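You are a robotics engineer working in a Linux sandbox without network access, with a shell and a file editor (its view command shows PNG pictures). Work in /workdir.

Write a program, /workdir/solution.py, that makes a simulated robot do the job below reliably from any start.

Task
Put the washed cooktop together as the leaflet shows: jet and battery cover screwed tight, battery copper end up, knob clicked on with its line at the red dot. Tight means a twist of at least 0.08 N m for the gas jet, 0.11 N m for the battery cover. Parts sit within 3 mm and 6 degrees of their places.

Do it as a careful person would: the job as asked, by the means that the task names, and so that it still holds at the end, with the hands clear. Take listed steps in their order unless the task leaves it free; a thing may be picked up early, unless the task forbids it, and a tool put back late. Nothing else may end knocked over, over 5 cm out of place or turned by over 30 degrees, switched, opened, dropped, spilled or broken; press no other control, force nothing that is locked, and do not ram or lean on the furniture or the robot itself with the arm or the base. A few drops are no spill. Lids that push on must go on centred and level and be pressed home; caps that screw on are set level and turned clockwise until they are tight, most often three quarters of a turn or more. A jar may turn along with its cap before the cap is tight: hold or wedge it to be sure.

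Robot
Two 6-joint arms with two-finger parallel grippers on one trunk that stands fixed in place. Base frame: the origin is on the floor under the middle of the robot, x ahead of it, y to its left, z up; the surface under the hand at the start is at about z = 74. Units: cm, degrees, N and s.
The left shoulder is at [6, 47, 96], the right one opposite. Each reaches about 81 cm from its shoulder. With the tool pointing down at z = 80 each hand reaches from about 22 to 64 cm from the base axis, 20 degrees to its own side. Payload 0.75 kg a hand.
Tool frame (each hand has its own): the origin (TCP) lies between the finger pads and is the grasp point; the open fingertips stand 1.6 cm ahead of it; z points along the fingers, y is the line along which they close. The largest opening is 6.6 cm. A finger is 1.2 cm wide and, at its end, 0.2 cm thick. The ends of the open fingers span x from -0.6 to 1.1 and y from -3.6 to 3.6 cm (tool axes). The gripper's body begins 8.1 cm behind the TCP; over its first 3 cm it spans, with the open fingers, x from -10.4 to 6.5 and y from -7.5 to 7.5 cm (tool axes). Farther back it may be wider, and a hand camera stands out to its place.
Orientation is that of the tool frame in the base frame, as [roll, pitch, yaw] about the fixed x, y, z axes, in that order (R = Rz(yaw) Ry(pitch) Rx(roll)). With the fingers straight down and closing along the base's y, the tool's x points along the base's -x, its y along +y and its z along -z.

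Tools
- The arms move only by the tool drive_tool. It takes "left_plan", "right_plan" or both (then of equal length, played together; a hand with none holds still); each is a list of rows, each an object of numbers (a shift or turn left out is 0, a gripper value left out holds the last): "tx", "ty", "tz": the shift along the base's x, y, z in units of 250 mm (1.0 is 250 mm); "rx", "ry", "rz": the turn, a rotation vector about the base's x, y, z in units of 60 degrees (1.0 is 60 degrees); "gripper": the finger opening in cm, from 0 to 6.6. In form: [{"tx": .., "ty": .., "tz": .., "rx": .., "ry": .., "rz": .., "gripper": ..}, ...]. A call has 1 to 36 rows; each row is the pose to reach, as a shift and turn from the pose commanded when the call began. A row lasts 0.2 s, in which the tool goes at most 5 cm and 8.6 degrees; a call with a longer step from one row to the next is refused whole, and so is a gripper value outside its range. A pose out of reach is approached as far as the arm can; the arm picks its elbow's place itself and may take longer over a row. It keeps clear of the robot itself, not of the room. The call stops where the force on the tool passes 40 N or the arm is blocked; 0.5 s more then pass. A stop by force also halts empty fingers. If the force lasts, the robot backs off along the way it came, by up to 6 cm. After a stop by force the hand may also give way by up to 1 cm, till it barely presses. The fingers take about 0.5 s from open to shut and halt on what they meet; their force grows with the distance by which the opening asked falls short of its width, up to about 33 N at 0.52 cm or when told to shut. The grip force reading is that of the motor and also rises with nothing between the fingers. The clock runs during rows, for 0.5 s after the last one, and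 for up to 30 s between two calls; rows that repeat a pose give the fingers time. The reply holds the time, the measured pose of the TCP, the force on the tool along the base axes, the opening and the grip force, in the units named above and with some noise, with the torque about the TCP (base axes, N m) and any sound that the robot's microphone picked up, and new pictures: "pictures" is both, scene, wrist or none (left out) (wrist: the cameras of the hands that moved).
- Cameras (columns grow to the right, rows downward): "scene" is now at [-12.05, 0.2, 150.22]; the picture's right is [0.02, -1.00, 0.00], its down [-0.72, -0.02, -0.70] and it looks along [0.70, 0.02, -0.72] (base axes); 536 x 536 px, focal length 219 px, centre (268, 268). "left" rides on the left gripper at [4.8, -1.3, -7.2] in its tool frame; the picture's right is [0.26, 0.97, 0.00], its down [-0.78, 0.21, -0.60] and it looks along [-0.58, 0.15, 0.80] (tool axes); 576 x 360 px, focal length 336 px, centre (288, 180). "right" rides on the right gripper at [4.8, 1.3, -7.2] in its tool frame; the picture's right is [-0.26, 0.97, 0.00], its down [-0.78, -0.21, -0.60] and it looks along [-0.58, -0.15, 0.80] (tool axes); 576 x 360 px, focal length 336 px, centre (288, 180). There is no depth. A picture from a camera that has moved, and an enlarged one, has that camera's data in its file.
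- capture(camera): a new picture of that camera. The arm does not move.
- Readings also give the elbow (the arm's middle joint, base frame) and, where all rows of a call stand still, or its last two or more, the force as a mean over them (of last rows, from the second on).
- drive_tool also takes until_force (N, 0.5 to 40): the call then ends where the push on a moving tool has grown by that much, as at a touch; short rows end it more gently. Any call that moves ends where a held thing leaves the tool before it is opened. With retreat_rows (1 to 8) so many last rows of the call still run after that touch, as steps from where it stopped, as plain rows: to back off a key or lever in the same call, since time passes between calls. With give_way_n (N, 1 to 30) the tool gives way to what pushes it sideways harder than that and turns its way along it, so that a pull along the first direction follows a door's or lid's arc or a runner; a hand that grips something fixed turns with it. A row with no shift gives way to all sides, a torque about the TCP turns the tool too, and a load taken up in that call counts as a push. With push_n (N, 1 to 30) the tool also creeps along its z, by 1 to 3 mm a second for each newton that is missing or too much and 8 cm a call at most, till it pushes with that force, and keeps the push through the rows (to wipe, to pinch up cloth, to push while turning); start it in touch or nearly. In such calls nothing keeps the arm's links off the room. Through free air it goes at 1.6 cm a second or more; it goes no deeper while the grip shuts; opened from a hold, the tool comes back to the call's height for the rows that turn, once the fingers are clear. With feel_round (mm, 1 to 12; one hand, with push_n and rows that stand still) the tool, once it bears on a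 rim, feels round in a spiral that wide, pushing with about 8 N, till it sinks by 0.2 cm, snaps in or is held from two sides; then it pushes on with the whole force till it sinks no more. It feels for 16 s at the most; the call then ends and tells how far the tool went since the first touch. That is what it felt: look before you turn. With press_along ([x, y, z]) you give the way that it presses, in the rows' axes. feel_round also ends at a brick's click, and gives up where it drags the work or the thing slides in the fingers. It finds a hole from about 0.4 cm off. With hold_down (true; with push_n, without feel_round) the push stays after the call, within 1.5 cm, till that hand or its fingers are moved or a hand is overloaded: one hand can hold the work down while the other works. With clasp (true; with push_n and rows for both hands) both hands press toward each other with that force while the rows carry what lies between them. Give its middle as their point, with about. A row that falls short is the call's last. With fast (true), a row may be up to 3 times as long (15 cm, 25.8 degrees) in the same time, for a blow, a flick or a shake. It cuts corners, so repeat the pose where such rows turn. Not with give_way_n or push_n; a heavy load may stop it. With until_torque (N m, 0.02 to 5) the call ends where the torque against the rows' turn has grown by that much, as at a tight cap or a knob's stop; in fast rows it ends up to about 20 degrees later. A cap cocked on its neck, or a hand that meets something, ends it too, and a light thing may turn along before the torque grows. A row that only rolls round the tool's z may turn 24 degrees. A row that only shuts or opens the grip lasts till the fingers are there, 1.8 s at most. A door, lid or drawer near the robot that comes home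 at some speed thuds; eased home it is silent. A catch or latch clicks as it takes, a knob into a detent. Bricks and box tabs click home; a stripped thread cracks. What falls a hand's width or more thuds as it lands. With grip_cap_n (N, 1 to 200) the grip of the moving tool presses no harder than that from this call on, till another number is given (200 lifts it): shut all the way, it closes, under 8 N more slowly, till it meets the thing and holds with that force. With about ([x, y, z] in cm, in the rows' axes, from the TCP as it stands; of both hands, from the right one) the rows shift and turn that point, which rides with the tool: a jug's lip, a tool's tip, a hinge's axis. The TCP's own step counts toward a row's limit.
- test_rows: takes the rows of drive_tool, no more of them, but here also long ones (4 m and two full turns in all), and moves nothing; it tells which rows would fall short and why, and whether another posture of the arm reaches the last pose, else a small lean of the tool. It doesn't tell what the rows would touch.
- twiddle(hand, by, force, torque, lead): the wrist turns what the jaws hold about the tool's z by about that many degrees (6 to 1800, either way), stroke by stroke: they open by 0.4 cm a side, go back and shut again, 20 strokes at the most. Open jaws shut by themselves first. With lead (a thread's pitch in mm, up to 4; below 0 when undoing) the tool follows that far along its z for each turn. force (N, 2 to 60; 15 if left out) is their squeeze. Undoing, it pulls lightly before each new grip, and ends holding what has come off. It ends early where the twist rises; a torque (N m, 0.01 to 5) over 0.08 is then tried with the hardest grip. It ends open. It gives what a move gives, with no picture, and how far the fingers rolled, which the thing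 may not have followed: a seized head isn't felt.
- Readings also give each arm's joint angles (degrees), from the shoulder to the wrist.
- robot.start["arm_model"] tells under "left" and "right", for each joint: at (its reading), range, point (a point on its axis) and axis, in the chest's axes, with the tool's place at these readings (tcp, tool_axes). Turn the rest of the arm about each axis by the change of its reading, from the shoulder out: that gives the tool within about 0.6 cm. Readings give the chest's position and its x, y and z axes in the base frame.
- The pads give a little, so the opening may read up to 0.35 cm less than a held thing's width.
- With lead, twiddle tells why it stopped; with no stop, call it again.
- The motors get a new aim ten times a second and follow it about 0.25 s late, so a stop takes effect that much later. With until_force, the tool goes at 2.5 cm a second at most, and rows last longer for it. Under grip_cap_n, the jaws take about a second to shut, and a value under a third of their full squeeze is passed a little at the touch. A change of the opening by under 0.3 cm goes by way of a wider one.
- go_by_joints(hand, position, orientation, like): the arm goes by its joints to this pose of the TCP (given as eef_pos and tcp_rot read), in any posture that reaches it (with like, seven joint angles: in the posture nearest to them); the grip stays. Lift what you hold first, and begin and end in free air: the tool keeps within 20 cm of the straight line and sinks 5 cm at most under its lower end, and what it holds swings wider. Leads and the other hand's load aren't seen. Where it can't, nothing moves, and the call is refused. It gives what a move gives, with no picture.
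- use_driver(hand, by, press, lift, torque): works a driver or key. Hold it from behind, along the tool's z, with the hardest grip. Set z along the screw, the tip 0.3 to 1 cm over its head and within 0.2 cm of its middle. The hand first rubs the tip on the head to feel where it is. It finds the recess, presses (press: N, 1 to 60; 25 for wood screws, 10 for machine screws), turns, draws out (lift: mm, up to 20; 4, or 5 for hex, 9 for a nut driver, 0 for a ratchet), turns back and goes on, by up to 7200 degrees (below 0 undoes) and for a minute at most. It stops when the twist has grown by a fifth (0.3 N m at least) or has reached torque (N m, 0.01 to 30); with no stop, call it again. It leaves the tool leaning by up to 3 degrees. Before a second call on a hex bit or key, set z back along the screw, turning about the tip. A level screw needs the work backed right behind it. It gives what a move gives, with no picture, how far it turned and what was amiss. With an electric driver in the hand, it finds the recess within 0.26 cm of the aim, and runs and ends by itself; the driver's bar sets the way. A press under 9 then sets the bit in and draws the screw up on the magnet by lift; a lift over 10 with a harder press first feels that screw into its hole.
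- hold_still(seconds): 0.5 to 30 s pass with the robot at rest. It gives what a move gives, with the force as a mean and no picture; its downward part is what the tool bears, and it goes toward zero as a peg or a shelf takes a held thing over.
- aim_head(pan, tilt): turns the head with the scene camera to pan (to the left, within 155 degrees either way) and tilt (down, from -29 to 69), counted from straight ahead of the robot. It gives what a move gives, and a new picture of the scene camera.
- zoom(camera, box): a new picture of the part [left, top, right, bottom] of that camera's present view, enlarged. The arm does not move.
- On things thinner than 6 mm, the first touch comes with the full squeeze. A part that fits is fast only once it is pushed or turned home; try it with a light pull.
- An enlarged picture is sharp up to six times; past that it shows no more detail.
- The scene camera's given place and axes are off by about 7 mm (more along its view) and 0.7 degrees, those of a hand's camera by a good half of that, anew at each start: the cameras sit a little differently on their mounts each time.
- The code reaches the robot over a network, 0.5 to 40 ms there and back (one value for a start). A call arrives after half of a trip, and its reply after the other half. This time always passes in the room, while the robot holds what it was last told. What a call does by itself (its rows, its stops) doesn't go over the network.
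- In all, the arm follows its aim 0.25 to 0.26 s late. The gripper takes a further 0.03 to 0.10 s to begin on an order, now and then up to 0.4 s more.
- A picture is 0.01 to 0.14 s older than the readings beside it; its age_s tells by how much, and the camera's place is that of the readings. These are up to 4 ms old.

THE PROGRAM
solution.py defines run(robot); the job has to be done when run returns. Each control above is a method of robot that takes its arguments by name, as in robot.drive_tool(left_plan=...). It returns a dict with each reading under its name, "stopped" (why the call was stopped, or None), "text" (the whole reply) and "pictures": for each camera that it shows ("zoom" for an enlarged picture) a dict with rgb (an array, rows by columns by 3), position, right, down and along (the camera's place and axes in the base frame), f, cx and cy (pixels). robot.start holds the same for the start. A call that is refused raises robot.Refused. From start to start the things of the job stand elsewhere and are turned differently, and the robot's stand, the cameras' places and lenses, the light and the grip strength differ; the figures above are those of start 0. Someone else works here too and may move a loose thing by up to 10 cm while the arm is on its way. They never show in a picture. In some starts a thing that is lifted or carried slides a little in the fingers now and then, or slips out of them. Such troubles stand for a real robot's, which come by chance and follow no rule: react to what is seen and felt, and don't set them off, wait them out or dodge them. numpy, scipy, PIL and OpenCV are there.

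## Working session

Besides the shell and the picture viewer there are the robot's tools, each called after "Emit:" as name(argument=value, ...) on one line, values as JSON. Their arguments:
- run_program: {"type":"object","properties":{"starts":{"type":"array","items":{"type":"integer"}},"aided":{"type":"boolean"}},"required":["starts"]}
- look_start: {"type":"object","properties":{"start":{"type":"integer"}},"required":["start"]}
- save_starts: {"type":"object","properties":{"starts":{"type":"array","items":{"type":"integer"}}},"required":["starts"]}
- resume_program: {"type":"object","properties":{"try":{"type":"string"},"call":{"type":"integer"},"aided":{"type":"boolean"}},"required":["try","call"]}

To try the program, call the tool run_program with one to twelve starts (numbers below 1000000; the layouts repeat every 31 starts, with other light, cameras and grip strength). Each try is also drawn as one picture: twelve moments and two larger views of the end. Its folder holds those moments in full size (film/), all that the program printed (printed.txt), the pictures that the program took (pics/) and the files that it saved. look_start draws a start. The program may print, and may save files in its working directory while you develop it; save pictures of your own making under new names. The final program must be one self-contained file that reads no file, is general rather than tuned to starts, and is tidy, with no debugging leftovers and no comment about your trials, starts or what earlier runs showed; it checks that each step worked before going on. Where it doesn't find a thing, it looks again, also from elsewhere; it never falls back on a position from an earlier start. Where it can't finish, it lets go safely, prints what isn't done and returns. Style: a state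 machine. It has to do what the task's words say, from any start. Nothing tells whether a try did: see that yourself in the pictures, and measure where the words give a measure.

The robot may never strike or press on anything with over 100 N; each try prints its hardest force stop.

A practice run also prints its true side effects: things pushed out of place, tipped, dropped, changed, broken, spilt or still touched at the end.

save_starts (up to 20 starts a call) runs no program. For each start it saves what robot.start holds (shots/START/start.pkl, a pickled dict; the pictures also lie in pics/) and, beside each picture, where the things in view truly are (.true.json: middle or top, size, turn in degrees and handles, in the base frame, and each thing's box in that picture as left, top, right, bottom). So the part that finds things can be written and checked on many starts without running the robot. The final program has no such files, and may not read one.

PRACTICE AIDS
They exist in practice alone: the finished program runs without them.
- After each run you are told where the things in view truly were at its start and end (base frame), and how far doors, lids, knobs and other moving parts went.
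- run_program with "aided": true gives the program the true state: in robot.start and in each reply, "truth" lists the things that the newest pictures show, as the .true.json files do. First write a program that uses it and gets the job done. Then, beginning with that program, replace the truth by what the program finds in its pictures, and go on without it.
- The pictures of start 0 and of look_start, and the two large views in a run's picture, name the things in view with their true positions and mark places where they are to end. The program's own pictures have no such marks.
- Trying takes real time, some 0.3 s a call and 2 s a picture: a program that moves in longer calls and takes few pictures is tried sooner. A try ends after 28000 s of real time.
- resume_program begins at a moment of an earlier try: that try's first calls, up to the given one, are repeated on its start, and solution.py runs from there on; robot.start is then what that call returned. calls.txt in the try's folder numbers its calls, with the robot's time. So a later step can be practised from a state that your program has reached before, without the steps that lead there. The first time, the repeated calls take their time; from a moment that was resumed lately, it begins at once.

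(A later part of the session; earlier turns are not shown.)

```bash
cd /workdir; cat > tab.py <<'E'
import json,glob,pickle,collections
D=collections.defaultdict(list)
for s in range(34):
    try: d=json.load(open(f'shots/{s}/pics/000_scene.true.json'))
    except: continue
    for t in d['things']: D[t['name']].append((s,t))
for n,l in D.items():
    print('==',n)
    for s,t in l:
        print(s,t['centre'],t['size'],t['yaw'],t['tilt'],t['foot_top_z'], 'vis' if 'box' in t else '', {k:v for k,v in t.items() if k not in('name','centre','size','yaw','tilt','foot_top_z','box')} or '')
E
python3 tab.py | grep -v xxx | awk '/== pan/{p=1} /== igniter/{p=0} !p' | head -400
```

```text
== single-burner cooktop
0 [43.1, -1.6, 78.3] [25.0, 31.9, 8.6] -91.0 0 [74.0, 82.6] vis 
1 [52.3, -1.0, 78.3] [25.0, 31.9, 8.6] -89.0 0 [74.0, 82.6] vis 
2 [46.3, -1.2, 78.3] [25.0, 31.9, 8.6] -88.0 0 [74.0, 82.6] vis 
3 [52.7, -1.2, 78.3] [25.0, 31.9, 8.6] -88.0 0 [74.0, 82.6] vis 
4 [43.0, -1.5, 78.3] [25.0, 31.9, 8.6] -89.0 0 [74.0, 82.6] vis 
5 [52.8, -2.0, 78.3] [25.0, 31.9, 8.6] -90.0 0 [74.0, 82.6] vis 
6 [50.5, -1.7, 78.3] [25.0, 31.9, 8.6] -92.0 0 [74.0, 82.6] vis 
7 [50.1, -1.2, 78.3] [25.0, 31.9, 8.6] -90.0 0 [74.0, 82.6] vis 
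8 [42.1, -1.5, 78.3] [25.0, 31.9, 8.6] -90.0 0 [74.0, 82.6] vis 
9 [47.5, -1.6, 78.3] [25.0, 31.9, 8.6] -89.0 0 [74.0, 82.6] vis 
10 [52.6, -1.0, 78.3] [25.0, 31.9, 8.6] -88.0 0 [74.0, 82.6] vis 
11 [45.5, -6.1, 78.3] [25.0, 31.9, 8.6] -91.0 0 [74.0, 82.6] vis 
12 [41.7, -2.0, 78.3] [25.0, 31.9, 8.6] -91.0 0 [74.0, 82.6] vis 
13 [49.2, -1.5, 78.3] [25.0, 31.9, 8.6] -91.0 0 [74.0, 82.6] vis 
14 [42.1, -1.5, 78.3] [25.0, 31.9, 8.6] -90.0 0 [74.0, 82.6] vis 
15 [50.4, -1.9, 78.3] [25.0, 31.9, 8.6] -92.0 0 [74.0, 82.6] vis 
16 [52.1, -1.5, 78.3] [25.0, 31.9, 8.6] -90.0 0 [74.0, 82.6] vis 
17 [52.1, -1.5, 78.3] [25.0, 31.9, 8.6] -90.0 0 [74.0, 82.6] vis 
18 [42.8, -1.3, 78.3] [25.0, 31.9, 8.6] -91.0 0 [74.0, 82.6] vis 
19 [47.1, -1.5, 78.3] [25.0, 31.9, 8.6] -90.0 0 [74.0, 82.6] vis 
20 [44.5, -6.2, 78.3] [25.0, 31.9, 8.6] -92.0 0 [74.0, 82.6] vis 
21 [42.1, -1.5, 78.3] [25.0, 31.9, 8.6] -90.0 0 [74.0, 82.6] vis 
22 [45.6, -1.3, 78.3] [25.0, 31.9, 8.6] -89.0 0 [74.0, 82.6] vis 
23 [47.1, -1.5, 78.3] [25.0, 31.9, 8.6] -90.0 0 [74.0, 82.6] vis 
24 [42.1, -1.5, 78.3] [25.0, 31.9, 8.6] -90.0 0 [74.0, 82.6] vis 
25 [45.5, -1.0, 78.3] [25.0, 31.9, 8.6] -89.0 0 [74.0, 82.6] vis 
26 [51.7, -2.0, 78.3] [25.0, 31.9, 8.6] -88.0 0 [74.0, 82.6] vis 
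27 [50.5, -1.3, 78.3] [25.0, 31.9, 8.6] -92.0 0 [74.0, 82.6] vis 
28 [52.1, -1.5, 78.3] [25.0, 31.9, 8.6] -90.0 0 [74.0, 82.6] vis 
29 [48.1, -1.5, 78.3] [25.0, 31.9, 8.6] -90.0 0 [74.0, 82.6] vis 
30 [51.7, -2.1, 78.3] [25.0, 31.9, 8.6] -89.0 0 [74.0, 82.6] vis 
31 [43.1, -1.6, 78.3] [25.0, 31.9, 8.6] -91.0 0 [74.0, 82.6] vis 
32 [52.3, -1.0, 78.3] [25.0, 31.9, 8.6] -89.0 0 [74.0, 82.6] vis 
33 [46.3, -1.2, 78.3] [25.0, 31.9, 8.6] -88.0 0 [74.0, 82.6] vis 
== drip guard
0 [45.6, 34.5, 75.2] [14.4, 14.4, 1.7] -90.0 0 [74.4, 76.1] vis 
1 [58.6, 37.3, 75.2] [14.4, 14.4, 1.7] -84.0 0 [74.4, 76.1] vis 
2 [54.1, 32.4, 75.2] [14.4, 14.4, 1.7] -172.0 0 [74.4, 76.1] vis 
3 [55.1, 35.9, 75.2] [14.4, 14.4, 1.7] -32.0 0 [74.4, 76.1] vis 
4 [50.6, 34.5, 75.2] [14.4, 14.4, 1.7] -90.0 0 [74.4, 76.1] vis 
5 [55.0, 34.9, 75.2] [14.4, 14.4, 1.7] -92.0 0 [74.4, 76.1] vis 
6 [54.4, 36.7, 75.2] [14.4, 14.4, 1.7] -166.0 0 [74.4, 76.1] vis 
7 [55.6, 34.5, 75.2] [14.4, 14.4, 1.7] -90.0 0 [74.4, 76.1] vis 
8 [45.3, 36.8, 75.2] [14.4, 14.4, 1.7] -90.0 0 [74.4, 76.1] vis 
9 [50.6, 34.5, 75.2] [14.4, 14.4, 1.7] -90.0 0 [74.4, 76.1] vis 
10 [55.4, 40.6, 75.2] [14.4, 14.4, 1.7] 84.0 0 [74.4, 76.1] vis 
11 [56.0, 33.2, 75.2] [14.4, 14.4, 1.7] -15.0 0 [74.4, 76.1] vis 
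12 [47.2, 35.3, 75.2] [14.4, 14.4, 1.7] -84.0 0 [74.4, 76.1] vis 
13 [47.7, 35.2, 75.2] [14.4, 14.4, 1.7] -11.0 0 [74.4, 76.1] vis 
14 [44.8, 35.0, 75.2] [14.4, 14.4, 1.7] -89.0 0 [74.4, 76.1] vis 
15 [56.2, 37.1, 75.2] [14.4, 14.4, 1.7] -49.0 0 [74.4, 76.1] vis 
16 [48.8, 35.1, 75.2] [14.4, 14.4, 1.7] 90.0 0 [74.4, 76.1] vis 
17 [56.9, 32.2, 75.2] [14.4, 14.4, 1.7] 163.0 0 [74.4, 76.1] vis 
18 [45.6, 34.5, 75.2] [14.4, 14.4, 1.7] -90.0 0 [74.4, 76.1] vis 
19 [52.1, 40.5, 75.2] [14.4, 14.4, 1.7] 45.0 0 [74.4, 76.1] vis 
20 [50.6, 29.5, 75.2] [14.4, 14.4, 1.7] -90.0 0 [74.4, 76.1] vis 
21 [51.1, 36.9, 75.2] [14.4, 14.4, 1.7] -162.0 0 [74.4, 76.1] vis 
22 [50.6, 34.5, 75.2] [14.4, 14.4, 1.7] -90.0 0 [74.4, 76.1] vis 
23 [50.6, 34.5, 75.2] [14.4, 14.4, 1.7] -90.0 0 [74.4, 76.1] vis 
24 [44.4, 34.4, 75.2] [14.4, 14.4, 1.7] 4.0 0 [74.4, 76.1] vis 
25 [52.2, 40.6, 75.2] [14.4, 14.4, 1.7] 99.0 0 [74.4, 76.1] vis 
26 [61.7, 35.4, 75.2] [14.4, 14.4, 1.7] -17.0 0 [74.4, 76.1] vis 
27 [58.0, 37.3, 75.2] [14.4, 14.4, 1.7] -74.0 0 [74.4, 76.1] vis 
28 [61.1, 36.9, 75.2] [14.4, 14.4, 1.7] -45.0 0 [74.4, 76.1] vis 
29 [56.9, 37.2, 75.2] [14.4, 14.4, 1.7] -16.0 0 [74.4, 76.1] vis 
30 [55.6, 34.5, 75.2] [14.4, 14.4, 1.7] -90.0 0 [74.4, 76.1] vis 
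31 [45.6, 34.5, 75.2] [14.4, 14.4, 1.7] -90.0 0 [74.4, 76.1] vis 
32 [58.6, 37.3, 75.2] [14.4, 14.4, 1.7] -84.0 0 [74.4, 76.1] vis 
33 [54.1, 32.4, 75.2] [14.4, 14.4, 1.7] -172.0 0 [74.4, 76.1] vis 
== burner cup
0 [30.0, 16.5, 76.3] [5.8, 5.8, 3.8] 104.0 0 [74.4, 78.2] vis 
1 [41.0, 25.2, 76.3] [5.8, 5.8, 3.8] 179.0 0 [74.4, 78.2] vis 
2 [56.0, 50.2, 75.9] [5.8, 5.8, 3.8] 50.0 0 [74.0, 77.8]  
3 [34.9, 50.7, 75.9] [5.8, 5.8, 3.8] -103.0 0 [74.0, 77.8] vis 
4 [33.0, 20.2, 76.3] [5.8, 5.8, 3.8] 28.0 0 [74.4, 78.2] vis 
5 [40.9, 18.3, 76.3] [5.8, 5.8, 3.8] 92.0 0 [74.4, 78.2] vis 
6 [42.0, 21.4, 76.3] [5.8, 5.8, 3.8] 73.0 0 [74.4, 78.2] vis 
7 [49.4, 21.9, 76.3] [5.8, 5.8, 3.8] -120.0 0 [74.4, 78.2] vis 
8 [42.5, 18.5, 76.3] [5.8, 5.8, 3.8] 87.0 0 [74.4, 78.2] vis 
9 [55.4, 20.3, 76.3] [5.8, 5.8, 3.8] 47.0 0 [74.4, 78.2] vis 
10 [39.9, 27.8, 76.3] [5.8, 5.8, 3.8] 173.0 0 [74.4, 78.2] vis 
11 [40.0, 37.3, 76.3] [5.8, 5.8, 3.8] 121.0 0 [74.4, 78.2] vis 
12 [30.7, 21.1, 76.3] [5.8, 5.8, 3.8] -165.0 0 [74.4, 78.2] vis 
13 [32.8, 22.7, 76.3] [5.8, 5.8, 3.8] 87.0 0 [74.4, 78.2] vis 
14 [29.1, 18.9, 76.3] [5.8, 5.8, 3.8] -162.0 0 [74.4, 78.2] vis 
15 [40.8, 23.0, 76.3] [5.8, 5.8, 3.8] -93.0 0 [74.4, 78.2] vis 
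16 [44.6, 22.4, 76.3] [5.8, 5.8, 3.8] 5.0 0 [74.4, 78.2] vis 
17 [36.5, 20.3, 76.3] [5.8, 5.8, 3.8] -169.0 0 [74.4, 78.2] vis 
18 [33.8, 17.5, 76.3] [5.8, 5.8, 3.8] 104.0 0 [74.4, 78.2] vis 
19 [36.3, 21.7, 76.3] [5.8, 5.8, 3.8] 22.0 0 [74.4, 78.2] vis 
20 [34.8, 17.5, 76.3] [5.8, 5.8, 3.8] -171.0 0 [74.4, 78.2] vis 
21 [38.7, 22.2, 76.3] [5.8, 5.8, 3.8] -77.0 0 [74.4, 78.2] vis 
22 [37.7, 19.8, 76.3] [5.8, 5.8, 3.8] 0.0 0 [74.4, 78.2] vis 
23 [35.8, 16.4, 76.3] [5.8, 5.8, 3.8] 145.0 0 [74.4, 78.2] vis 
24 [32.5, 46.8, 75.9] [5.8, 5.8, 3.8] 6.0 0 [74.0, 77.8] vis 
25 [35.1, 19.8, 76.3] [5.8, 5.8, 3.8] 136.0 0 [74.4, 78.2] vis 
26 [51.7, 17.2, 76.3] [5.8, 5.8, 3.8] 56.0 0 [74.4, 78.2] vis 
27 [38.8, 19.2, 76.3] [5.8, 5.8, 3.8] 147.0 0 [74.4, 78.2] vis 
28 [42.3, 23.5, 76.3] [5.8, 5.8, 3.8] -134.0 0 [74.4, 78.2] vis 
29 [48.0, 18.8, 76.3] [5.8, 5.8, 3.8] -163.0 0 [74.4, 78.2] vis 
30 [42.5, 38.9, 76.3] [5.8, 5.8, 3.8] -177.0 0 [74.4, 78.2] vis 
31 [30.0, 16.5, 76.3] [5.8, 5.8, 3.8] 104.0 0 [74.4, 78.2] vis 
32 [41.0, 25.2, 76.3] [5.8, 5.8, 3.8] 179.0 0 [74.4, 78.2] vis 
== flame ring
0 [40.2, 21.4, 75.1] [5.8, 5.8, 1.4] 156.0 0 [74.4, 75.8] vis 
1 [50.0, 21.5, 75.1] [5.8, 5.8, 1.4] -123.0 0 [74.4, 75.8] vis 
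2 [41.9, 18.7, 75.1] [5.8, 5.8, 1.4] 46.0 0 [74.4, 75.8] vis 
3 [39.2, 28.5, 75.1] [5.8, 5.8, 1.4] 59.0 0 [74.4, 75.8] vis 
4 [37.1, 40.1, 75.1] [5.8, 5.8, 1.4] 176.0 0 [74.4, 75.8] vis 
5 [51.1, 21.2, 75.1] [5.8, 5.8, 1.4] 142.0 0 [74.4, 75.8] vis 
6 [56.7, 22.6, 75.1] [5.8, 5.8, 1.4] 87.0 0 [74.4, 75.8] vis 
7 [58.2, 21.6, 75.1] [5.8, 5.8, 1.4] 14.0 0 [74.4, 75.8] vis 
8 [50.4, 20.9, 75.1] [5.8, 5.8, 1.4] -90.0 0 [74.4, 75.8] vis 
9 [32.3, 51.1, 74.7] [5.8, 5.8, 1.4] 82.0 0 [74.0, 75.4] vis 
10 [61.3, 27.1, 75.1] [5.8, 5.8, 1.4] 30.0 0 [74.4, 75.8] vis 
11 [49.6, 16.7, 75.1] [5.8, 5.8, 1.4] 157.0 0 [74.4, 75.8] vis 
12 [43.2, 22.8, 75.1] [5.8, 5.8, 1.4] -94.0 0 [74.4, 75.8] vis 
13 [33.9, 38.6, 75.1] [5.8, 5.8, 1.4] -74.0 0 [74.4, 75.8] vis 
14 [45.4, 18.8, 75.1] [5.8, 5.8, 1.4] -169.0 0 [74.4, 75.8] vis 
15 [55.5, 17.3, 75.1] [5.8, 5.8, 1.4] -126.0 0 [74.4, 75.8] vis 
16 [61.8, 23.8, 75.1] [5.8, 5.8, 1.4] -72.0 0 [74.4, 75.8] vis 
17 [55.0, 16.8, 75.1] [5.8, 5.8, 1.4] 48.0 0 [74.4, 75.8] vis 
18 [48.8, 21.1, 75.1] [5.8, 5.8, 1.4] 77.0 0 [74.4, 75.8] vis 
19 [58.0, 23.4, 75.1] [5.8, 5.8, 1.4] -108.0 0 [74.4, 75.8] vis 
20 [45.1, 17.1, 75.1] [5.8, 5.8, 1.4] 169.0 0 [74.4, 75.8] vis 
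21 [54.1, 19.9, 75.1] [5.8, 5.8, 1.4] 81.0 0 [74.4, 75.8] vis 
22 [48.9, 21.2, 75.1] [5.8, 5.8, 1.4] -1.0 0 [74.4, 75.8] vis 
23 [56.6, 19.2, 75.1] [5.8, 5.8, 1.4] -148.0 0 [74.4, 75.8] vis 
24 [46.5, 18.8, 75.1] [5.8, 5.8, 1.4] 168.0 0 [74.4, 75.8] vis 
25 [50.7, 24.4, 75.1] [5.8, 5.8, 1.4] -62.0 0 [74.4, 75.8] vis 
26 [61.6, 19.9, 75.1] [5.8, 5.8, 1.4] -92.0 0 [74.4, 75.8] vis 
27 [48.2, 20.4, 75.1] [5.8, 5.8, 1.4] 31.0 0 [74.4, 75.8] vis 
28 [54.2, 18.7, 75.1] [5.8, 5.8, 1.4] 144.0 0 [74.4, 75.8] vis 
29 [58.1, 22.8, 75.1] [5.8, 5.8, 1.4] 147.0 0 [74.4, 75.8] vis 
30 [56.4, 22.2, 75.1] [5.8, 5.8, 1.4] -97.0 0 [74.4, 75.8] vis 
31 [40.2, 21.4, 75.1] [5.8, 5.8, 1.4] 156.0 0 [74.4, 75.8] vis 
32 [50.0, 21.5, 75.1] [5.8, 5.8, 1.4] -123.0 0 [74.4, 75.8] vis 
33 [41.9, 18.7, 75.1] [5.8, 5.8, 1.4] 46.0 0 [74.4, 75.8] vis 
== burner crown
0 [27.9, 26.6, 75.9] [3.4, 3.4, 3.0] -22.0 0 [74.4, 77.4] vis 
1 [36.4, 37.8, 75.9] [3.4, 3.4, 3.0] 87.0 0 [74.4, 77.4] vis 
2 [50.8, 19.1, 75.9] [3.4, 3.4, 3.0] 40.0 0 [74.4, 77.4] vis 
3 [48.3, 16.4, 75.9] [3.4, 3.4, 3.0] 98.0 0 [74.4, 77.4] vis 
4 [42.9, 20.5, 75.9] [3.4, 3.4, 3.0] -87.0 0 [74.4, 77.4] vis 
5 [42.8, 34.0, 75.9] [3.4, 3.4, 3.0] -20.0 0 [74.4, 77.4] vis 
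6 [38.2, 33.9, 75.9] [3.4, 3.4, 3.0] 159.0 0 [74.4, 77.4] vis 
7 [43.8, 34.3, 75.9] [3.4, 3.4, 3.0] 44.0 0 [74.4, 77.4] vis 
8 [29.2, 27.3, 75.9] [3.4, 3.4, 3.0] -109.0 0 [74.4, 77.4] vis 
9 [33.0, 20.8, 75.9] [3.4, 3.4, 3.0] 81.0 0 [74.4, 77.4] vis 
10 [50.4, 22.3, 75.9] [3.4, 3.4, 3.0] -91.0 0 [74.4, 77.4] vis 
11 [37.1, 23.0, 75.9] [3.4, 3.4, 3.0] -74.0 0 [74.4, 77.4] vis 
12 [29.2, 28.9, 75.9] [3.4, 3.4, 3.0] -129.0 0 [74.4, 77.4] vis 
13 [43.9, 19.1, 75.9] [3.4, 3.4, 3.0] 45.0 0 [74.4, 77.4] vis 
14 [31.0, 27.3, 75.9] [3.4, 3.4, 3.0] -145.0 0 [74.4, 77.4] vis 
15 [40.2, 38.2, 75.9] [3.4, 3.4, 3.0] 107.0 0 [74.4, 77.4] vis 
16 [50.1, 48.4, 75.5] [3.4, 3.4, 3.0] 7.0 0 [74.0, 77.0] vis 
17 [35.9, 40.2, 75.9] [3.4, 3.4, 3.0] -35.0 0 [74.4, 77.4] vis 
18 [26.1, 39.6, 75.9] [3.4, 3.4, 3.0] 167.0 0 [74.4, 77.4] vis 
19 [49.1, 22.3, 75.9] [3.4, 3.4, 3.0] 35.0 0 [74.4, 77.4] vis 
20 [54.4, 10.6, 75.9] [3.4, 3.4, 3.0] 75.0 0 [74.4, 77.4] vis 
21 [29.8, 21.5, 75.9] [3.4, 3.4, 3.0] 103.0 0 [74.4, 77.4] vis 
22 [36.5, 38.4, 75.9] [3.4, 3.4, 3.0] -107.0 0 [74.4, 77.4] vis 
23 [46.0, 23.1, 75.9] [3.4, 3.4, 3.0] 164.0 0 [74.4, 77.4] vis 
24 [29.3, 31.1, 75.9] [3.4, 3.4, 3.0] -123.0 0 [74.4, 77.4] vis 
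25 [34.6, 31.8, 75.9] [3.4, 3.4, 3.0] 51.0 0 [74.4, 77.4] vis 
26 [46.4, 39.2, 75.9] [3.4, 3.4, 3.0] 1.0 0 [74.4, 77.4] vis 
27 [43.0, 36.1, 75.9] [3.4, 3.4, 3.0] -140.0 0 [74.4, 77.4] vis 
28 [45.7, 37.8, 75.9] [3.4, 3.4, 3.0] -20.0 0 [74.4, 77.4] vis 
29 [40.9, 29.7, 75.9] [3.4, 3.4, 3.0] -49.0 0 [74.4, 77.4] vis 
30 [47.1, 23.6, 75.9] [3.4, 3.4, 3.0] -161.0 0 [74.4, 77.4] vis 
31 [27.9, 26.6, 75.9] [3.4, 3.4, 3.0] -22.0 0 [74.4, 77.4] vis 
32 [36.4, 37.8, 75.9] [3.4, 3.4, 3.0] 87.0 0 [74.4, 77.4] vis 
33 [50.8, 19.1, 75.9] [3.4, 3.4, 3.0] 40.0 0 [74.4, 77.4] vis 
== burner cap
0 [47.6, -25.3, 75.4] [3.8, 3.8, 1.8] -48.0 25 [73.6, 77.2] vis 
1 [51.8, -17.8, 75.4] [3.8, 3.8, 1.8] 104.0 26 [73.6, 77.2] vis 
2 [56.0, -30.2, 75.3] [3.8, 3.8, 1.8] 66.0 0 [74.4, 76.1] vis 
3 [72.7, -32.1, 74.9] [3.8, 3.8, 1.8] 104.0 0 [74.0, 75.8] vis 
4 [53.8, -45.0, 75.4] [3.8, 3.8, 1.8] 129.0 25 [73.4, 77.3] vis 
5 [70.5, -28.8, 74.9] [3.8, 3.8, 1.8] -57.0 0 [74.0, 75.8] vis 
6 [54.4, -35.4, 75.3] [3.8, 3.8, 1.8] -107.0 0 [74.4, 76.1] vis 
7 [69.6, -45.6, 74.9] [3.8, 3.8, 1.8] 40.0 0 [74.0, 75.8] vis 
8 [52.2, -19.0, 75.3] [3.8, 3.8, 1.8] -77.0 0 [74.4, 76.1] vis 
9 [66.1, -39.1, 74.9] [3.8, 3.8, 1.8] -24.0 0 [74.0, 75.8] vis 
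10 [52.1, -33.6, 75.3] [3.8, 3.8, 1.8] 174.0 0 [74.4, 76.1] vis 
11 [61.6, -23.4, 75.8] [3.8, 3.8, 1.8] 46.0 0 [74.9, 76.6] vis 
12 [39.1, -51.0, 74.9] [3.8, 3.8, 1.8] 38.0 0 [74.0, 75.8] vis 
13 [59.2, -35.2, 75.4] [3.8, 3.8, 1.8] 55.0 25 [73.4, 77.3] vis 
14 [62.8, -47.1, 74.9] [3.8, 3.8, 1.8] -87.0 0 [74.0, 75.8] vis 
15 [64.3, -22.4, 75.4] [3.8, 3.8, 1.8] -98.0 26 [73.6, 77.1] vis 
16 [63.3, -25.8, 75.3] [3.8, 3.8, 1.8] 88.0 5 [74.2, 76.4] vis 
17 [68.2, -18.6, 74.9] [3.8, 3.8, 1.8] 127.0 0 [74.0, 75.8] vis 
18 [46.1, -43.7, 75.3] [3.8, 3.8, 1.8] 47.0 0 [74.4, 76.1] vis 
19 [56.0, -53.9, 74.9] [3.8, 3.8, 1.8] -127.0 0 [74.0, 75.8] vis 
20 [73.3, -39.0, 74.9] [3.8, 3.8, 1.8] 173.0 0 [74.0, 75.8] vis 
21 [49.2, -51.4, 74.9] [3.8, 3.8, 1.8] 88.0 0 [74.0, 75.8] vis 
22 [46.1, -31.6, 75.3] [3.8, 3.8, 1.8] -178.0 0 [74.4, 76.1] vis 
23 [33.4, -45.8, 75.4] [3.8, 3.8, 1.8] 2.0 25 [73.6, 77.2] vis 
24 [65.9, -28.8, 74.9] [3.8, 3.8, 1.8] -5.0 0 [74.0, 75.8] vis 
25 [51.2, -42.0, 75.3] [3.8, 3.8, 1.8] 55.0 0 [74.4, 76.1] vis 
26 [61.4, -29.4, 75.3] [3.8, 3.8, 1.8] 5.0 0 [74.4, 76.1] vis 
27 [67.2, -18.9, 75.0] [3.8, 3.8, 1.8] 76.0 27 [73.2, 76.8] vis 
28 [69.0, -29.1, 74.9] [3.8, 3.8, 1.8] 56.0 0 [74.0, 75.8] vis 
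29 [41.4, -46.9, 75.3] [3.8, 3.8, 1.8] -84.0 0 [74.4, 76.1] vis 
30 [69.6, -27.8, 75.3] [3.8, 3.8, 1.8] 80.0 36 [73.2, 77.3]  
31 [47.6, -25.3, 75.4] [3.8, 3.8, 1.8] -48.0 25 [73.6, 77.2] vis 
32 [51.8, -17.8, 75.4] [3.8, 3.8, 1.8] 104.0 26 [73.6, 77.2] vis 
33 [56.0, -30.2, 75.3] [3.8, 3.8, 1.8] 66.0 0 [74.4, 76.1] vis 
== igniter battery
0 [39.6, -44.3, 76.9] [1.4, 1.4, 5.0] -166.0 0 [74.4, 79.4]  
2 [46.8, -45.6, 76.9] [1.4, 1.4, 5.0] 73.0 0 [74.4, 79.4] vis 
3 [61.0, -52.2, 76.5] [1.4, 1.4, 5.0] 58.0 0 [74.0, 79.0]  
4 [46.1, -37.3, 76.9] [1.4, 1.4, 5.0] -51.0 0 [74.4, 79.4] vis 
5 [38.1, -50.5, 76.5] [1.4, 1.4, 5.0] -60.0 0 [74.0, 79.0] vis 
6 [48.2, -44.4, 76.9] [1.4, 1.4, 5.0] -76.0 0 [74.4, 79.4] vis 
7 [50.8, -37.2, 76.9] [1.4, 1.4, 5.0] -147.0 0 [74.4, 79.4] vis 
8 [38.9, -45.1, 76.9] [1.4, 1.4, 5.0] -136.0 0 [74.4, 79.4] vis 
9 [44.9, -34.6, 76.9] [1.4, 1.4, 5.0] -108.0 0 [74.4, 79.4] vis 
10 [48.5, -43.2, 76.9] [1.4, 1.4, 5.0] -122.0 0 [74.4, 79.4]  
12 [44.4, -40.6, 76.9] [1.4, 1.4, 5.0] -126.0 0 [74.4, 79.4]  
13 [50.0, -44.6, 76.9] [1.4, 1.4, 5.0] 27.0 0 [74.4, 79.4]  
14 [41.5, -44.0, 76.9] [1.4, 1.4, 5.0] 113.0 0 [74.4, 79.4] vis 
15 [55.6, -38.8, 76.9] [1.4, 1.4, 5.0] -89.0 0 [74.4, 79.4]  
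16 [48.9, -41.7, 76.9] [1.4, 1.4, 5.0] 85.0 0 [74.4, 79.4]  
17 [45.9, -43.8, 76.9] [1.4, 1.4, 5.0] 28.0 0 [74.4, 79.4] vis 
18 [42.4, -34.3, 76.9] [1.4, 1.4, 5.0] -145.0 0 [74.4, 79.4] vis 
19 [45.1, -36.3, 76.9] [1.4, 1.4, 5.0] 47.0 0 [74.4, 79.4] vis 
20 [56.2, -58.1, 76.5] [1.4, 1.4, 5.0] -165.0 0 [74.0, 79.0] vis 
21 [39.4, -45.3, 76.9] [1.4, 1.4, 5.0] 30.0 0 [74.4, 79.4] vis 
22 [43.1, -44.1, 76.9] [1.4, 1.4, 5.0] -36.0 0 [74.4, 79.4] vis 
23 [49.7, -43.1, 76.9] [1.4, 1.4, 5.0] 5.0 0 [74.4, 79.4] vis 
24 [37.9, -36.0, 76.9] [1.4, 1.4, 5.0] -49.0 0 [74.4, 79.4] vis 
25 [44.7, -37.7, 76.9] [1.4, 1.4, 5.0] 149.0 0 [74.4, 79.4]  
26 [52.0, -43.2, 76.9] [1.4, 1.4, 5.0] -73.0 0 [74.4, 79.4] vis 
27 [52.4, -46.2, 76.9] [1.4, 1.4, 5.0] 139.0 0 [74.4, 79.4] vis 
28 [50.3, -44.3, 76.9] [1.4, 1.4, 5.0] 156.0 0 [74.4, 79.4]  
29 [51.6, -45.9, 76.9] [1.4, 1.4, 5.0] -102.0 0 [74.4, 79.4] vis 
30 [52.0, -42.0, 76.9] [1.4, 1.4, 5.0] -102.0 0 [74.4, 79.4]  
32 [50.6, -45.1, 76.9] [1.4, 1.4, 5.0] 1.0 0 [74.4, 79.4]  
33 [46.8, -45.6, 76.9] [1.4, 1.4, 5.0] 73.0 0 [74.4, 79.4] vis 
== gas jet
0 [45.4, -43.9, 75.4] [1.8, 1.8, 2.0] 144.0 0 [74.4, 76.4]  
1 [45.6, -51.8, 75.0] [1.8, 1.8, 2.0] 171.0 0 [74.0, 76.0]  
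2 [40.7, -51.2, 75.0] [1.8, 1.8, 2.0] 89.0 0 [74.0, 76.0]  
3 [62.6, -43.8, 75.4] [1.8, 1.8, 2.0] 59.0 0 [74.4, 76.4]  
4 [71.0, -37.9, 75.0] [1.8, 1.8, 2.0] 167.0 0 [74.0, 76.0]  
5 [56.0, -54.1, 75.0] [1.8, 1.8, 2.0] 117.0 0 [74.0, 76.0] vis 
6 [58.9, -41.3, 75.4] [1.8, 1.8, 2.0] -17.0 0 [74.4, 76.4] vis 
7 [56.1, -45.0, 75.4] [1.8, 1.8, 2.0] 41.0 0 [74.4, 76.4]  
8 [57.3, -51.7, 75.0] [1.8, 1.8, 2.0] -15.0 0 [74.0, 76.0]  
9 [62.3, -50.5, 75.0] [1.8, 1.8, 2.0] -170.0 0 [74.0, 76.0]  
10 [50.1, -51.9, 75.0] [1.8, 1.8, 2.0] -153.0 0 [74.0, 76.0] vis 
11 [52.4, -48.8, 75.4] [1.8, 1.8, 2.0] 29.0 0 [74.4, 76.4]  
13 [74.1, -40.4, 75.0] [1.8, 1.8, 2.0] -22.0 0 [74.0, 76.0]  
14 [43.7, -35.9, 75.4] [1.8, 1.8, 2.0] 33.0 0 [74.4, 76.4]  
15 [69.3, -40.2, 75.0] [1.8, 1.8, 2.0] -131.0 0 [74.0, 76.0]  
17 [58.8, -39.2, 75.4] [1.8, 1.8, 2.0] 134.0 0 [74.4, 76.4]  
18 [50.4, -37.2, 75.4] [1.8, 1.8, 2.0] -141.0 0 [74.4, 76.4]  
19 [69.9, -43.8, 75.0] [1.8, 1.8, 2.0] -3.0 0 [74.0, 76.0]  
20 [50.3, -45.6, 75.4] [1.8, 1.8, 2.0] 36.0 0 [74.4, 76.4]  
21 [69.1, -40.8, 75.0] [1.8, 1.8, 2.0] 134.0 0 [74.0, 76.0]  
22 [65.8, -41.0, 75.0] [1.8, 1.8, 2.0] -74.0 0 [74.0, 76.0]  
24 [45.9, -51.6, 75.0] [1.8, 1.8, 2.0] -105.0 0 [74.0, 76.0]  
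26 [70.6, -44.1, 75.0] [1.8, 1.8, 2.0] 180.0 0 [74.0, 76.0]  
27 [55.8, -43.9, 75.4] [1.8, 1.8, 2.0] 95.0 0 [74.4, 76.4]  
28 [54.4, -40.5, 75.4] [1.8, 1.8, 2.0] 167.0 0 [74.4, 76.4]  
29 [56.0, -44.6, 75.4] [1.8, 1.8, 2.0] -39.0 0 [74.4, 76.4]  
30 [60.3, -40.8, 75.4] [1.8, 1.8, 2.0] 44.0 0 [74.4, 76.4]  
31 [45.4, -43.9, 75.4] [1.8, 1.8, 2.0] 144.0 0 [74.4, 76.4]  
32 [45.6, -51.8, 75.0] [1.8, 1.8, 2.0] 171.0 0 [74.0, 76.0]  
33 [40.7, -51.2, 75.0] [1.8, 1.8, 2.0] 89.0 0 [74.0, 76.0]  
== battery cover
0 [48.9, 48.2, 75.3] [3.0, 3.0, 2.6] -178.0 0 [74.0, 76.6]  
1 [42.7, 44.2, 75.7] [3.0, 3.0, 2.6] 33.0 0 [74.4, 77.0] vis 
2 [34.2, 19.7, 75.7] [3.0, 3.0, 2.6] -143.0 0 [74.4, 77.0] vis 
3 [38.1, 20.1, 75.7] [3.0, 3.0, 2.6] 34.0 0 [74.4, 77.0] vis 
4 [39.3, 47.9, 75.3] [3.0, 3.0, 2.6] 137.0 0 [74.0, 76.6] vis 
5 [36.5, 40.6, 75.7] [3.0, 3.0, 2.6] -9.0 0 [74.4, 77.0] vis 
6 [34.2, 48.8, 75.3] [3.0, 3.0, 2.6] -88.0 0 [74.0, 76.6] vis 
7 [35.6, 26.1, 75.7] [3.0, 3.0, 2.6] -20.0 0 [74.4, 77.0] vis 
8 [33.7, 38.0, 75.7] [3.0, 3.0, 2.6] -135.0 0 [74.4, 77.0] vis 
9 [39.5, 39.0, 75.7] [3.0, 3.0, 2.6] 134.0 0 [74.4, 77.0] vis 
10 [36.6, 38.1, 75.7] [3.0, 3.0, 2.6] 111.0 0 [74.4, 77.0] vis 
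11 [33.0, 29.5, 75.7] [3.0, 3.0, 2.6] 170.0 0 [74.4, 77.0] vis 
12 [36.3, 32.1, 75.7] [3.0, 3.0, 2.6] -163.0 0 [74.4, 77.0] vis 
13 [40.9, 48.3, 75.3] [3.0, 3.0, 2.6] 103.0 0 [74.0, 76.6] vis 
14 [36.1, 20.7, 75.7] [3.0, 3.0, 2.6] 111.0 0 [74.4, 77.0] vis 
15 [40.3, 47.5, 75.3] [3.0, 3.0, 2.6] 161.0 0 [74.0, 76.6] vis 
16 [35.2, 47.1, 75.3] [3.0, 3.0, 2.6] 86.0 0 [74.0, 76.6] vis 
17 [43.0, 36.4, 75.7] [3.0, 3.0, 2.6] 114.0 0 [74.4, 77.0] vis 
18 [33.7, 35.9, 75.7] [3.0, 3.0, 2.6] 25.0 0 [74.4, 77.0] vis 
19 [36.0, 31.0, 75.7] [3.0, 3.0, 2.6] 132.0 0 [74.4, 77.0] vis 
20 [39.3, 30.2, 75.7] [3.0, 3.0, 2.6] -122.0 0 [74.4, 77.0] vis 
21 [29.6, 33.0, 75.7] [3.0, 3.0, 2.6] 126.0 0 [74.4, 77.0] vis 
22 [44.2, 49.1, 75.3] [3.0, 3.0, 2.6] -24.0 0 [74.0, 76.6] vis 
23 [39.2, 30.4, 75.7] [3.0, 3.0, 2.6] -150.0 0 [74.4, 77.0] vis 
24 [28.6, 37.3, 75.7] [3.0, 3.0, 2.6] 60.0 0 [74.4, 77.0] vis 
25 [40.5, 39.0, 75.7] [3.0, 3.0, 2.6] -156.0 0 [74.4, 77.0] vis 
26 [36.6, 48.5, 75.3] [3.0, 3.0, 2.6] 116.0 0 [74.0, 76.6] vis 
27 [42.9, 42.2, 75.7] [3.0, 3.0, 2.6] -125.0 0 [74.4, 77.0] vis 
28 [47.4, 44.5, 75.7] [3.0, 3.0, 2.6] 6.0 0 [74.4, 77.0] vis 
29 [41.7, 49.3, 75.3] [3.0, 3.0, 2.6] 73.0 0 [74.0, 76.6] vis 
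30 [35.8, 27.5, 75.7] [3.0, 3.0, 2.6] -61.0 0 [74.4, 77.0] vis 
31 [48.9, 48.2, 75.3] [3.0, 3.0, 2.6] -178.0 0 [74.0, 76.6] vis 
32 [42.7, 44.2, 75.7] [3.0, 3.0, 2.6] 33.0 0 [74.4, 77.0] vis 
33 [34.2, 19.7, 75.7] [3.0, 3.0, 2.6] -143.0 0 [74.4, 77.0] vis 
== gas knob
0 [48.3, -33.1, 75.8] [4.2, 4.2, 2.8] -31.0 0 [74.4, 77.2] vis 
1 [78.0, -34.4, 75.4] [4.2, 4.2, 2.8] -44.0 0 [74.0, 76.8] vis 
2 [54.5, -37.9, 75.8] [4.2, 4.2, 2.8] -172.0 0 [74.4, 77.2] vis 
3 [60.5, -37.4, 75.8] [4.2, 4.2, 2.8] 53.0 0 [74.4, 77.2] vis 
4 [51.7, -31.8, 75.8] [4.2, 4.2, 2.8] -82.0 0 [74.4, 77.2] vis 
5 [58.1, -34.3, 75.8] [4.2, 4.2, 2.8] 154.0 0 [74.4, 77.2] vis 
6 [65.2, -36.0, 75.8] [4.2, 4.2, 2.8] -55.0 0 [74.4, 77.2] vis 
7 [56.6, -32.5, 75.8] [4.2, 4.2, 2.8] 109.0 0 [74.4, 77.2] vis 
8 [44.0, -34.0, 75.8] [4.2, 4.2, 2.8] -116.0 0 [74.4, 77.2] vis 
9 [50.5, -30.6, 75.8] [4.2, 4.2, 2.8] 7.0 0 [74.4, 77.2] vis 
10 [61.9, -32.2, 75.8] [4.2, 4.2, 2.8] -118.0 0 [74.4, 77.2] vis 
11 [60.9, -40.4, 75.8] [4.2, 4.2, 2.8] -19.0 0 [74.4, 77.2] vis 
12 [46.8, -30.7, 75.8] [4.2, 4.2, 2.8] -112.0 0 [74.4, 77.2] vis 
13 [52.0, -37.4, 75.8] [4.2, 4.2, 2.8] 39.0 0 [74.4, 77.2] vis 
14 [52.1, -33.4, 75.8] [4.2, 4.2, 2.8] -66.0 0 [74.4, 77.2] vis 
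15 [62.9, -35.1, 75.8] [4.2, 4.2, 2.8] -32.0 0 [74.4, 77.2] vis 
16 [56.4, -31.5, 75.8] [4.2, 4.2, 2.8] -29.0 0 [74.4, 77.2] vis 
17 [56.2, -33.7, 75.8] [4.2, 4.2, 2.8] 6.0 0 [74.4, 77.2] vis 
18 [59.7, -27.6, 75.4] [4.2, 4.2, 2.8] -141.0 0 [74.0, 76.8] vis 
19 [57.9, -31.6, 75.8] [4.2, 4.2, 2.8] -72.0 0 [74.4, 77.2] vis 
20 [54.4, -34.7, 75.8] [4.2, 4.2, 2.8] 39.0 0 [74.4, 77.2] vis 
21 [52.9, -36.9, 75.8] [4.2, 4.2, 2.8] -38.0 0 [74.4, 77.2] vis 
22 [56.2, -31.2, 75.8] [4.2, 4.2, 2.8] 15.0 0 [74.4, 77.2] vis 
23 [56.2, -29.7, 75.8] [4.2, 4.2, 2.8] 59.0 0 [74.4, 77.2] vis 
24 [45.8, -29.5, 75.8] [4.2, 4.2, 2.8] -139.0 0 [74.4, 77.2]  
25 [70.2, -31.4, 75.4] [4.2, 4.2, 2.8] 130.0 0 [74.0, 76.8] vis 
26 [69.7, -38.6, 75.4] [4.2, 4.2, 2.8] 51.0 0 [74.0, 76.8] vis 
27 [55.4, -25.8, 75.8] [4.2, 4.2, 2.8] -97.0 0 [74.4, 77.2] vis 
28 [60.6, -30.0, 75.8] [4.2, 4.2, 2.8] -179.0 0 [74.4, 77.2] vis 
29 [70.5, -32.7, 75.4] [4.2, 4.2, 2.8] 116.0 0 [74.0, 76.8] vis 
30 [59.3, -31.5, 75.8] [4.2, 4.2, 2.8] 100.0 0 [74.4, 77.2]  
31 [48.3, -33.1, 75.8] [4.2, 4.2, 2.8] -31.0 0 [74.4, 77.2] vis 
32 [78.0, -34.4, 75.4] [4.2, 4.2, 2.8] -44.0 0 [74.0, 76.8] vis 
33 [54.5, -37.9, 75.8] [4.2, 4.2, 2.8] -172.0 0 [74.4, 77.2] vis 
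== cream parts tray
0 [39.6, -32.0, 75.7] [31.0, 32.0, 3.4] -90.0 0 [74.0, 77.4] vis 
1 [49.6, -32.0, 75.7] [31.0, 32.0, 3.4] -90.0 0 [74.0, 77.4] vis 
2 [44.0, -32.3, 75.7] [31.0, 32.0, 3.4] -90.0 0 [74.0, 77.4] vis 
3 [49.6, -32.0, 75.7] [31.0, 32.0, 3.4] -90.0 0 [74.0, 77.4] vis 
4 [44.6, 29.0, 74.8] [31.0, 32.0, 1.6] -90.0 0 [74.0, 75.6] vis 
5 [49.6, -32.0, 75.7] [31.0, 32.0, 3.4] -90.0 0 [74.0, 77.4] vis 
6 [52.6, -32.4, 75.7] [31.0, 32.0, 3.4] -89.0 0 [74.0, 77.4] vis 
7 [49.6, -32.0, 75.7] [31.0, 32.0, 3.4] -90.0 0 [74.0, 77.4] vis 
8 [39.6, -32.0, 75.7] [31.0, 32.0, 3.4] -90.0 0 [74.0, 77.4] vis 
9 [44.6, -32.0, 75.7] [31.0, 32.0, 3.4] -90.0 0 [74.0, 77.4] vis 
10 [51.2, 33.6, 74.8] [31.0, 32.0, 1.6] -82.0 0 [74.0, 75.6] vis 
11 [47.9, -38.5, 75.7] [31.0, 32.0, 3.4] -85.0 0 [74.0, 77.4] vis 
11 [46.7, 27.6, 74.8] [31.0, 32.0, 1.6] -99.0 0 [74.0, 75.6] vis 
12 [39.6, -32.0, 75.7] [31.0, 32.0, 3.4] -90.0 0 [74.0, 77.4] vis 
13 [44.6, -32.0, 75.7] [31.0, 32.0, 3.4] -90.0 0 [74.0, 77.4] vis 
14 [39.6, -32.0, 75.7] [31.0, 32.0, 3.4] -90.0 0 [74.0, 77.4] vis 
15 [49.6, -32.0, 75.7] [31.0, 32.0, 3.4] -90.0 0 [74.0, 77.4] vis 
16 [49.6, -32.0, 75.7] [31.0, 32.0, 3.4] -90.0 0 [74.0, 77.4] vis 
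16 [49.6, 29.0, 74.8] [31.0, 32.0, 1.6] -90.0 0 [74.0, 75.6] vis 
17 [49.6, -32.0, 75.7] [31.0, 32.0, 3.4] -90.0 0 [74.0, 77.4] vis 
18 [38.0, -32.4, 75.7] [31.0, 32.0, 3.4] -92.0 0 [74.0, 77.4] vis 
19 [44.6, -32.0, 75.7] [31.0, 32.0, 3.4] -90.0 0 [74.0, 77.4] vis 
20 [44.6, -37.0, 75.7] [31.0, 32.0, 3.4] -90.0 0 [74.0, 77.4] vis 
21 [39.6, -32.0, 75.7] [31.0, 32.0, 3.4] -90.0 0 [74.0, 77.4] vis 
22 [43.5, -31.6, 75.7] [31.0, 32.0, 3.4] -91.0 0 [74.0, 77.4] vis 
23 [44.6, -32.0, 75.7] [31.0, 32.0, 3.4] -90.0 0 [74.0, 77.4] vis 
23 [44.6, 29.0, 74.8] [31.0, 32.0, 1.6] -90.0 0 [74.0, 75.6] vis 
24 [39.6, -32.0, 75.7] [31.0, 32.0, 3.4] -90.0 0 [74.0, 77.4] vis 
25 [44.6, -32.0, 75.7] [31.0, 32.0, 3.4] -90.0 0 [74.0, 77.4] vis 
25 [46.7, 31.8, 74.8] [31.0, 32.0, 1.6] -84.0 0 [74.0, 75.6] vis 
26 [49.6, -32.0, 75.7] [31.0, 32.0, 3.4] -90.0 0 [74.0, 77.4] vis 
27 [49.6, -32.0, 75.7] [31.0, 32.0, 3.4] -90.0 0 [74.0, 77.4] vis 
28 [49.6, -32.0, 75.7] [31.0, 32.0, 3.4] -90.0 0 [74.0, 77.4] vis 
29 [48.7, -33.7, 75.7] [31.0, 32.0, 3.4] -87.0 0 [74.0, 77.4] vis 
30 [49.6, 29.0, 74.8] [31.0, 32.0, 1.6] -90.0 0 [74.0, 75.6] vis 
31 [39.6, -32.0, 75.7] [31.0, 32.0, 3.4] -90.0 0 [74.0, 77.4] vis 
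31 [39.6, 29.0, 74.8] [31.0, 32.0, 1.6] -90.0 0 [74.0, 75.6] vis 
32 [49.6, -32.0, 75.7] [31.0, 32.0, 3.4] -90.0 0 [74.0, 77.4] vis 
33 [44.0, -32.3, 75.7] [31.0, 32.0, 3.4] -90.0 0 [74.0, 77.4] vis 
33 [46.2, 29.0, 74.8] [31.0, 32.0, 1.6] -91.0 0 [74.0, 75.6] vis 
```

```bash
cd /workdir; cat > solution.py <<'E'
import numpy as np
from PIL import Image
def run(robot):
    def save(r,cam,name):
        Image.fromarray(r['pictures'][cam]['rgb']).save(name+'.png')
    rows=[{'ty':0.16*(i+1),'tz':0.0} for i in range(10)]
    r=robot.drive_tool(left_plan=rows,pictures='both')
    print(r['text'])
    r=robot.zoom(camera='scene',box=[212,188,312,258]); save(r,'zoom','leaf'); print(r['text'], r['pictures']['zoom']['rgb'].shape, {k:v for k,v in r['pictures']['zoom'].items() if k!='rgb'})
    r=robot.zoom(camera='scene',box=[225,250,315,340]); save(r,'zoom','cook')
    r=robot.zoom(camera='scene',box=[150,260,240,350]); save(r,'zoom','lt')
    r=robot.zoom(camera='scene',box=[300,260,400,350]); save(r,'zoom','rt')
E
```

```text
(no output)
```

Emit:
run_program(starts=[0], aided=true)

```text
start 0: the program ran to its end; ended at 3 s after 5 calls; force stops 0; side effects: none; picture: runs/004_start0/film.png
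truly, at the start (base frame, cm): single-burner cooktop middle [43.1, -1.6, 78.3], turned -91.0 degrees; drip guard middle [45.6, 34.5, 75.2], turned -90.0 degrees; burner cup middle [30.0, 16.5, 76.3], turned 104.0 degrees; flame ring middle [40.2, 21.4, 75.1], turned 156.0 degrees; burner crown middle [27.9, 26.6, 75.9], turned -22.0 degrees; burner cap middle [47.6, -25.3, 75.4], turned -48.0 degrees; pan support finger middle [29.1, -25.1, 78.6], turned -90.0 degrees; pan support finger middle [35.1, -25.2, 78.6], turned -90.0 degrees; pan support finger middle [41.1, -25.2, 78.6], turned -90.0 degrees; pan support finger middle [29.1, -38.1, 78.6], turned -90.0 degrees; pan support finger middle [35.1, -38.1, 78.6], turned -90.0 degrees; igniter battery middle [39.6, -44.3, 76.9], turned -166.0 degrees; gas jet middle [45.4, -43.9, 75.4], turned 144.0 degrees; battery cover middle [48.9, 48.2, 75.3], turned -178.0 degrees; gas knob middle [48.3, -33.1, 75.8], turned -31.0 degrees; cream parts tray middle [39.6, -32.0, 75.7], turned -90.0 degrees
truly, at the end (base frame, cm): single-burner cooktop middle [43.1, -1.6, 78.3], turned -91.0 degrees; drip guard middle [45.6, 34.5, 75.2], turned -90.0 degrees; burner cup middle [30.0, 16.5, 76.3], turned 104.0 degrees; flame ring middle [40.2, 21.4, 75.1], turned 156.0 degrees; burner crown middle [27.9, 26.6, 75.9], turned -22.0 degrees; burner cap middle [47.6, -25.3, 75.4], turned -48.0 degrees; pan support finger middle [29.1, -25.1, 78.6], turned -90.0 degrees; pan support finger middle [35.1, -25.2, 78.6], turned -90.0 degrees; pan support finger middle [41.1, -25.2, 78.6], turned -90.0 degrees; pan support finger middle [29.1, -38.1, 78.6], turned -90.0 degrees; pan support finger middle [35.1, -38.1, 78.6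], turned -90.0 degrees; igniter battery middle [39.6, -44.3, 76.9], turned -166.0 degrees; gas jet middle [45.4, -43.9, 75.4], turned 144.0 degrees; battery cover middle [48.9, 48.2, 75.3], turned -178.0 degrees; gas knob middle [48.3, -33.1, 75.8], turned -31.0 degrees; cream parts tray middle [39.6, -32.0, 75.7], turned -90.0 degrees
time: 2.5
left_eef_pos: [28.86, 38.34, 101.97]
left_tcp_rot: [-179.7, -0.5, 179.8]
left_force: [6.6, -2.8, 0.8]
left_ft_torque: [-0.03, -0.31, 0.03]
left_grip_width: 6.59
left_finger_force: 0.1
left_joint angles: [20.4, -20.9, 0.0, 118.9, 0.4, 82.4, 20.1]
left_elbow: [1.21, 48.8, 126.2]
right_eef_pos: [32.1, -39.21, 102.85]
right_tcp_rot: [-179.8, -0.6, -179.9]
right_force: [3.4, -0.3, 1.3]
right_ft_torque: [0.03, 0.19, 0.01]
right_grip_width: 6.59
right_finger_force: 0.0
right_joint angles: [16.6, -15.5, 0.0, 112.5, 0.0, 83.7, 16.5]
right_elbow: [3.8, -47.7, 126.5]
left joints allow a turn about the tool's z of: [190.0, -150.0]
chest position: [-0.01, -0.0, 96.01]
chest axes: [[1.0, 0.0, 0.0], [0.0, 1.0, 0.0], [0.0, 0.0, 1.0]]
head pan, tilt: [1.3, 45.7]
5.36 times; it has an f, cx and cy of its own (536, 536, 3) {'position': array([-12.05,   0.2 , 150.22]), 'right': array([ 0.0232, -0.9997,  0.    ]), 'down': array([-0.7153, -0.0166, -0.6987]), 'along': array([ 0.6985,  0.0162, -0.7154]), 'f': 1174.5, 'cx': 300.2, 'cy': 509.2, 'age_s': 0.081}
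```

```bash
cd /workdir; ls -R runs/004_start0; cat runs/004_start0/calls.txt
```

```text
runs/004_start0:
calls.txt
cook.png
film
film.png
leaf.png
lt.png
pics
printed.txt
rt.png
solution.py

runs/004_start0/film:
00_0s.png
01_0s.png
02_0s.png
03_3s.png
04_3s.png
05_3s.png
06_3s.png
07_3s.png
08_3s.png
09_3s.png
10_3s.png
11_3s.png

runs/004_start0/pics:
000_left.json
000_left.png
000_right.json
000_right.png
000_scene.json
000_scene.png
001_left.json
001_left.png
001_scene.json
001_scene.png
002_zoom.json
002_zoom.png
003_zoom.json
003_zoom.png
004_zoom.json
004_zoom.png
005_zoom.json
005_zoom.png
1 2.5 s drive_tool
2 2.6 s zoom
3 2.8 s zoom
4 3.0 s zoom
5 3.2 s zoom
```

View /workdir/runs/004_start0/leaf.png

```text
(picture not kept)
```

View /workdir/runs/004_start0/film.png

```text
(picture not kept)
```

View /workdir/runs/004_start0/cook.png

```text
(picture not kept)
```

View /workdir/runs/004_start0/lt.png

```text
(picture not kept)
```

View /workdir/runs/004_start0/rt.png

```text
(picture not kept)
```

```bash
cd /workdir; mkdir -p dev; cat > dev/kin.py <<'E'
import numpy as np
from scipy.spatial.transform import Rotation as Rot
def rpy(a): return Rot.from_euler('xyz',a,degrees=True).as_matrix()
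def rv(v): return Rot.from_rotvec(v).as_matrix()
def logr(R): return Rot.from_matrix(R).as_rotvec()
def Rz(a): a=np.radians(a); return np.array([[np.cos(a),-np.sin(a),0],[np.sin(a),np.cos(a),0],[0,0,1]])
def Ry(a): a=np.radians(a); return np.array([[np.cos(a),0,np.sin(a)],[0,1,0],[-np.sin(a),0,np.cos(a)]])
def Rx(a): a=np.radians(a); return np.array([[1,0,0],[0,np.cos(a),-np.sin(a)],[0,np.sin(a),np.cos(a)]])
DOWN=np.diag([-1.,1,-1])
def toolR(az,lean): return Rz(az)@Ry(-lean)@DOWN
class Mover:
    def __init__(s,robot):
        s.robot=robot; s.r=robot.start; s.log=[]
    def pose(s,h): return np.array(s.r[h+'_eef_pos']),rpy(s.r[h+'_tcp_rot'])
    def call(s,name,**k):
        r=getattr(s.robot,name)(**k)
        if 'left_eef_pos' in r: s.r=r
        s.log.append((name,k,r))
        return r
    def move(s,h,p,R=None,grip=None,step=3.0,hold=1,**k):
        p0,R0=s.pose(h)
        d=np.array(p)-p0; w=np.degrees(logr((R0 if R is None else R)@R0.T))
        return s.rel(h,d,w,grip,step,hold,**k)
    def rel(s,h,d,w=(0,0,0),grip=None,step=3.0,hold=1,**k):
        d=np.array(d,float);w=np.array(w,float)
        n=max(1,int(np.ceil(max(np.linalg.norm(d)/step,np.linalg.norm(w)/7))))
        rows=[]
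        for i in list(range(1,n+1))+[n]*hold:
            f=i/n; row=dict(zip(('tx','ty','tz','rx','ry','rz'),map(float,list(d*f/25)+list(w*f/60))))
            if grip is not None: row['gripper']=grip
            rows.append(row)
        return s.call('drive_tool',**{h+'_plan':rows},**k)
    def dump(s,name='log.pkl'):
        import pickle
        pickle.dump((s.robot.start,s.log),open(name,'wb'))
E
cat > dev/e1.py <<'E'
def run(robot):
    m=Mover(robot)
    def show(h,r): print(h,r[h+'_eef_pos'],r[h+'_tcp_rot'],r[h+'_joint angles'],r[h+'_force'],r['stopped'])
    m.move('left',[35,30,100],toolR(0,0))
    # gripper shape from the head
    for az,lean in [(0,0),(90,0),(45,40)]:
        r=m.move('right',[35,-10,105],toolR(az,lean)); show('right',r)
        c=robot.start['pictures']['scene']; P=np.array([33,-12,112])-c['position']
        u=c['cx']+c['f']*(P@c['right'])/(P@c['along']); v=c['cy']+c['f']*(P@c['down'])/(P@c['along'])
        m.call('zoom',camera='scene',box=[int(u-60),int(v-60),int(u+60),int(v+60)])
    # views of the cooktop
    for p,az,lean in [([42,-8,98],45,10),([45,-5,90],45,25),([47,-2,86],45,35),([36,-5,92],0,5),([36,-5,92],90,0),([33,-9,86],45,10),([40,-12,92],100,20)]:
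        r=m.move('right',p,toolR(az,lean)); show('right',r)
        r=m.move('right',p,toolR(az,lean),pictures='wrist'); show('right',r)
    m.dump()
E
cat dev/kin.py dev/e1.py > solution.py
```

```text
(no output)
```

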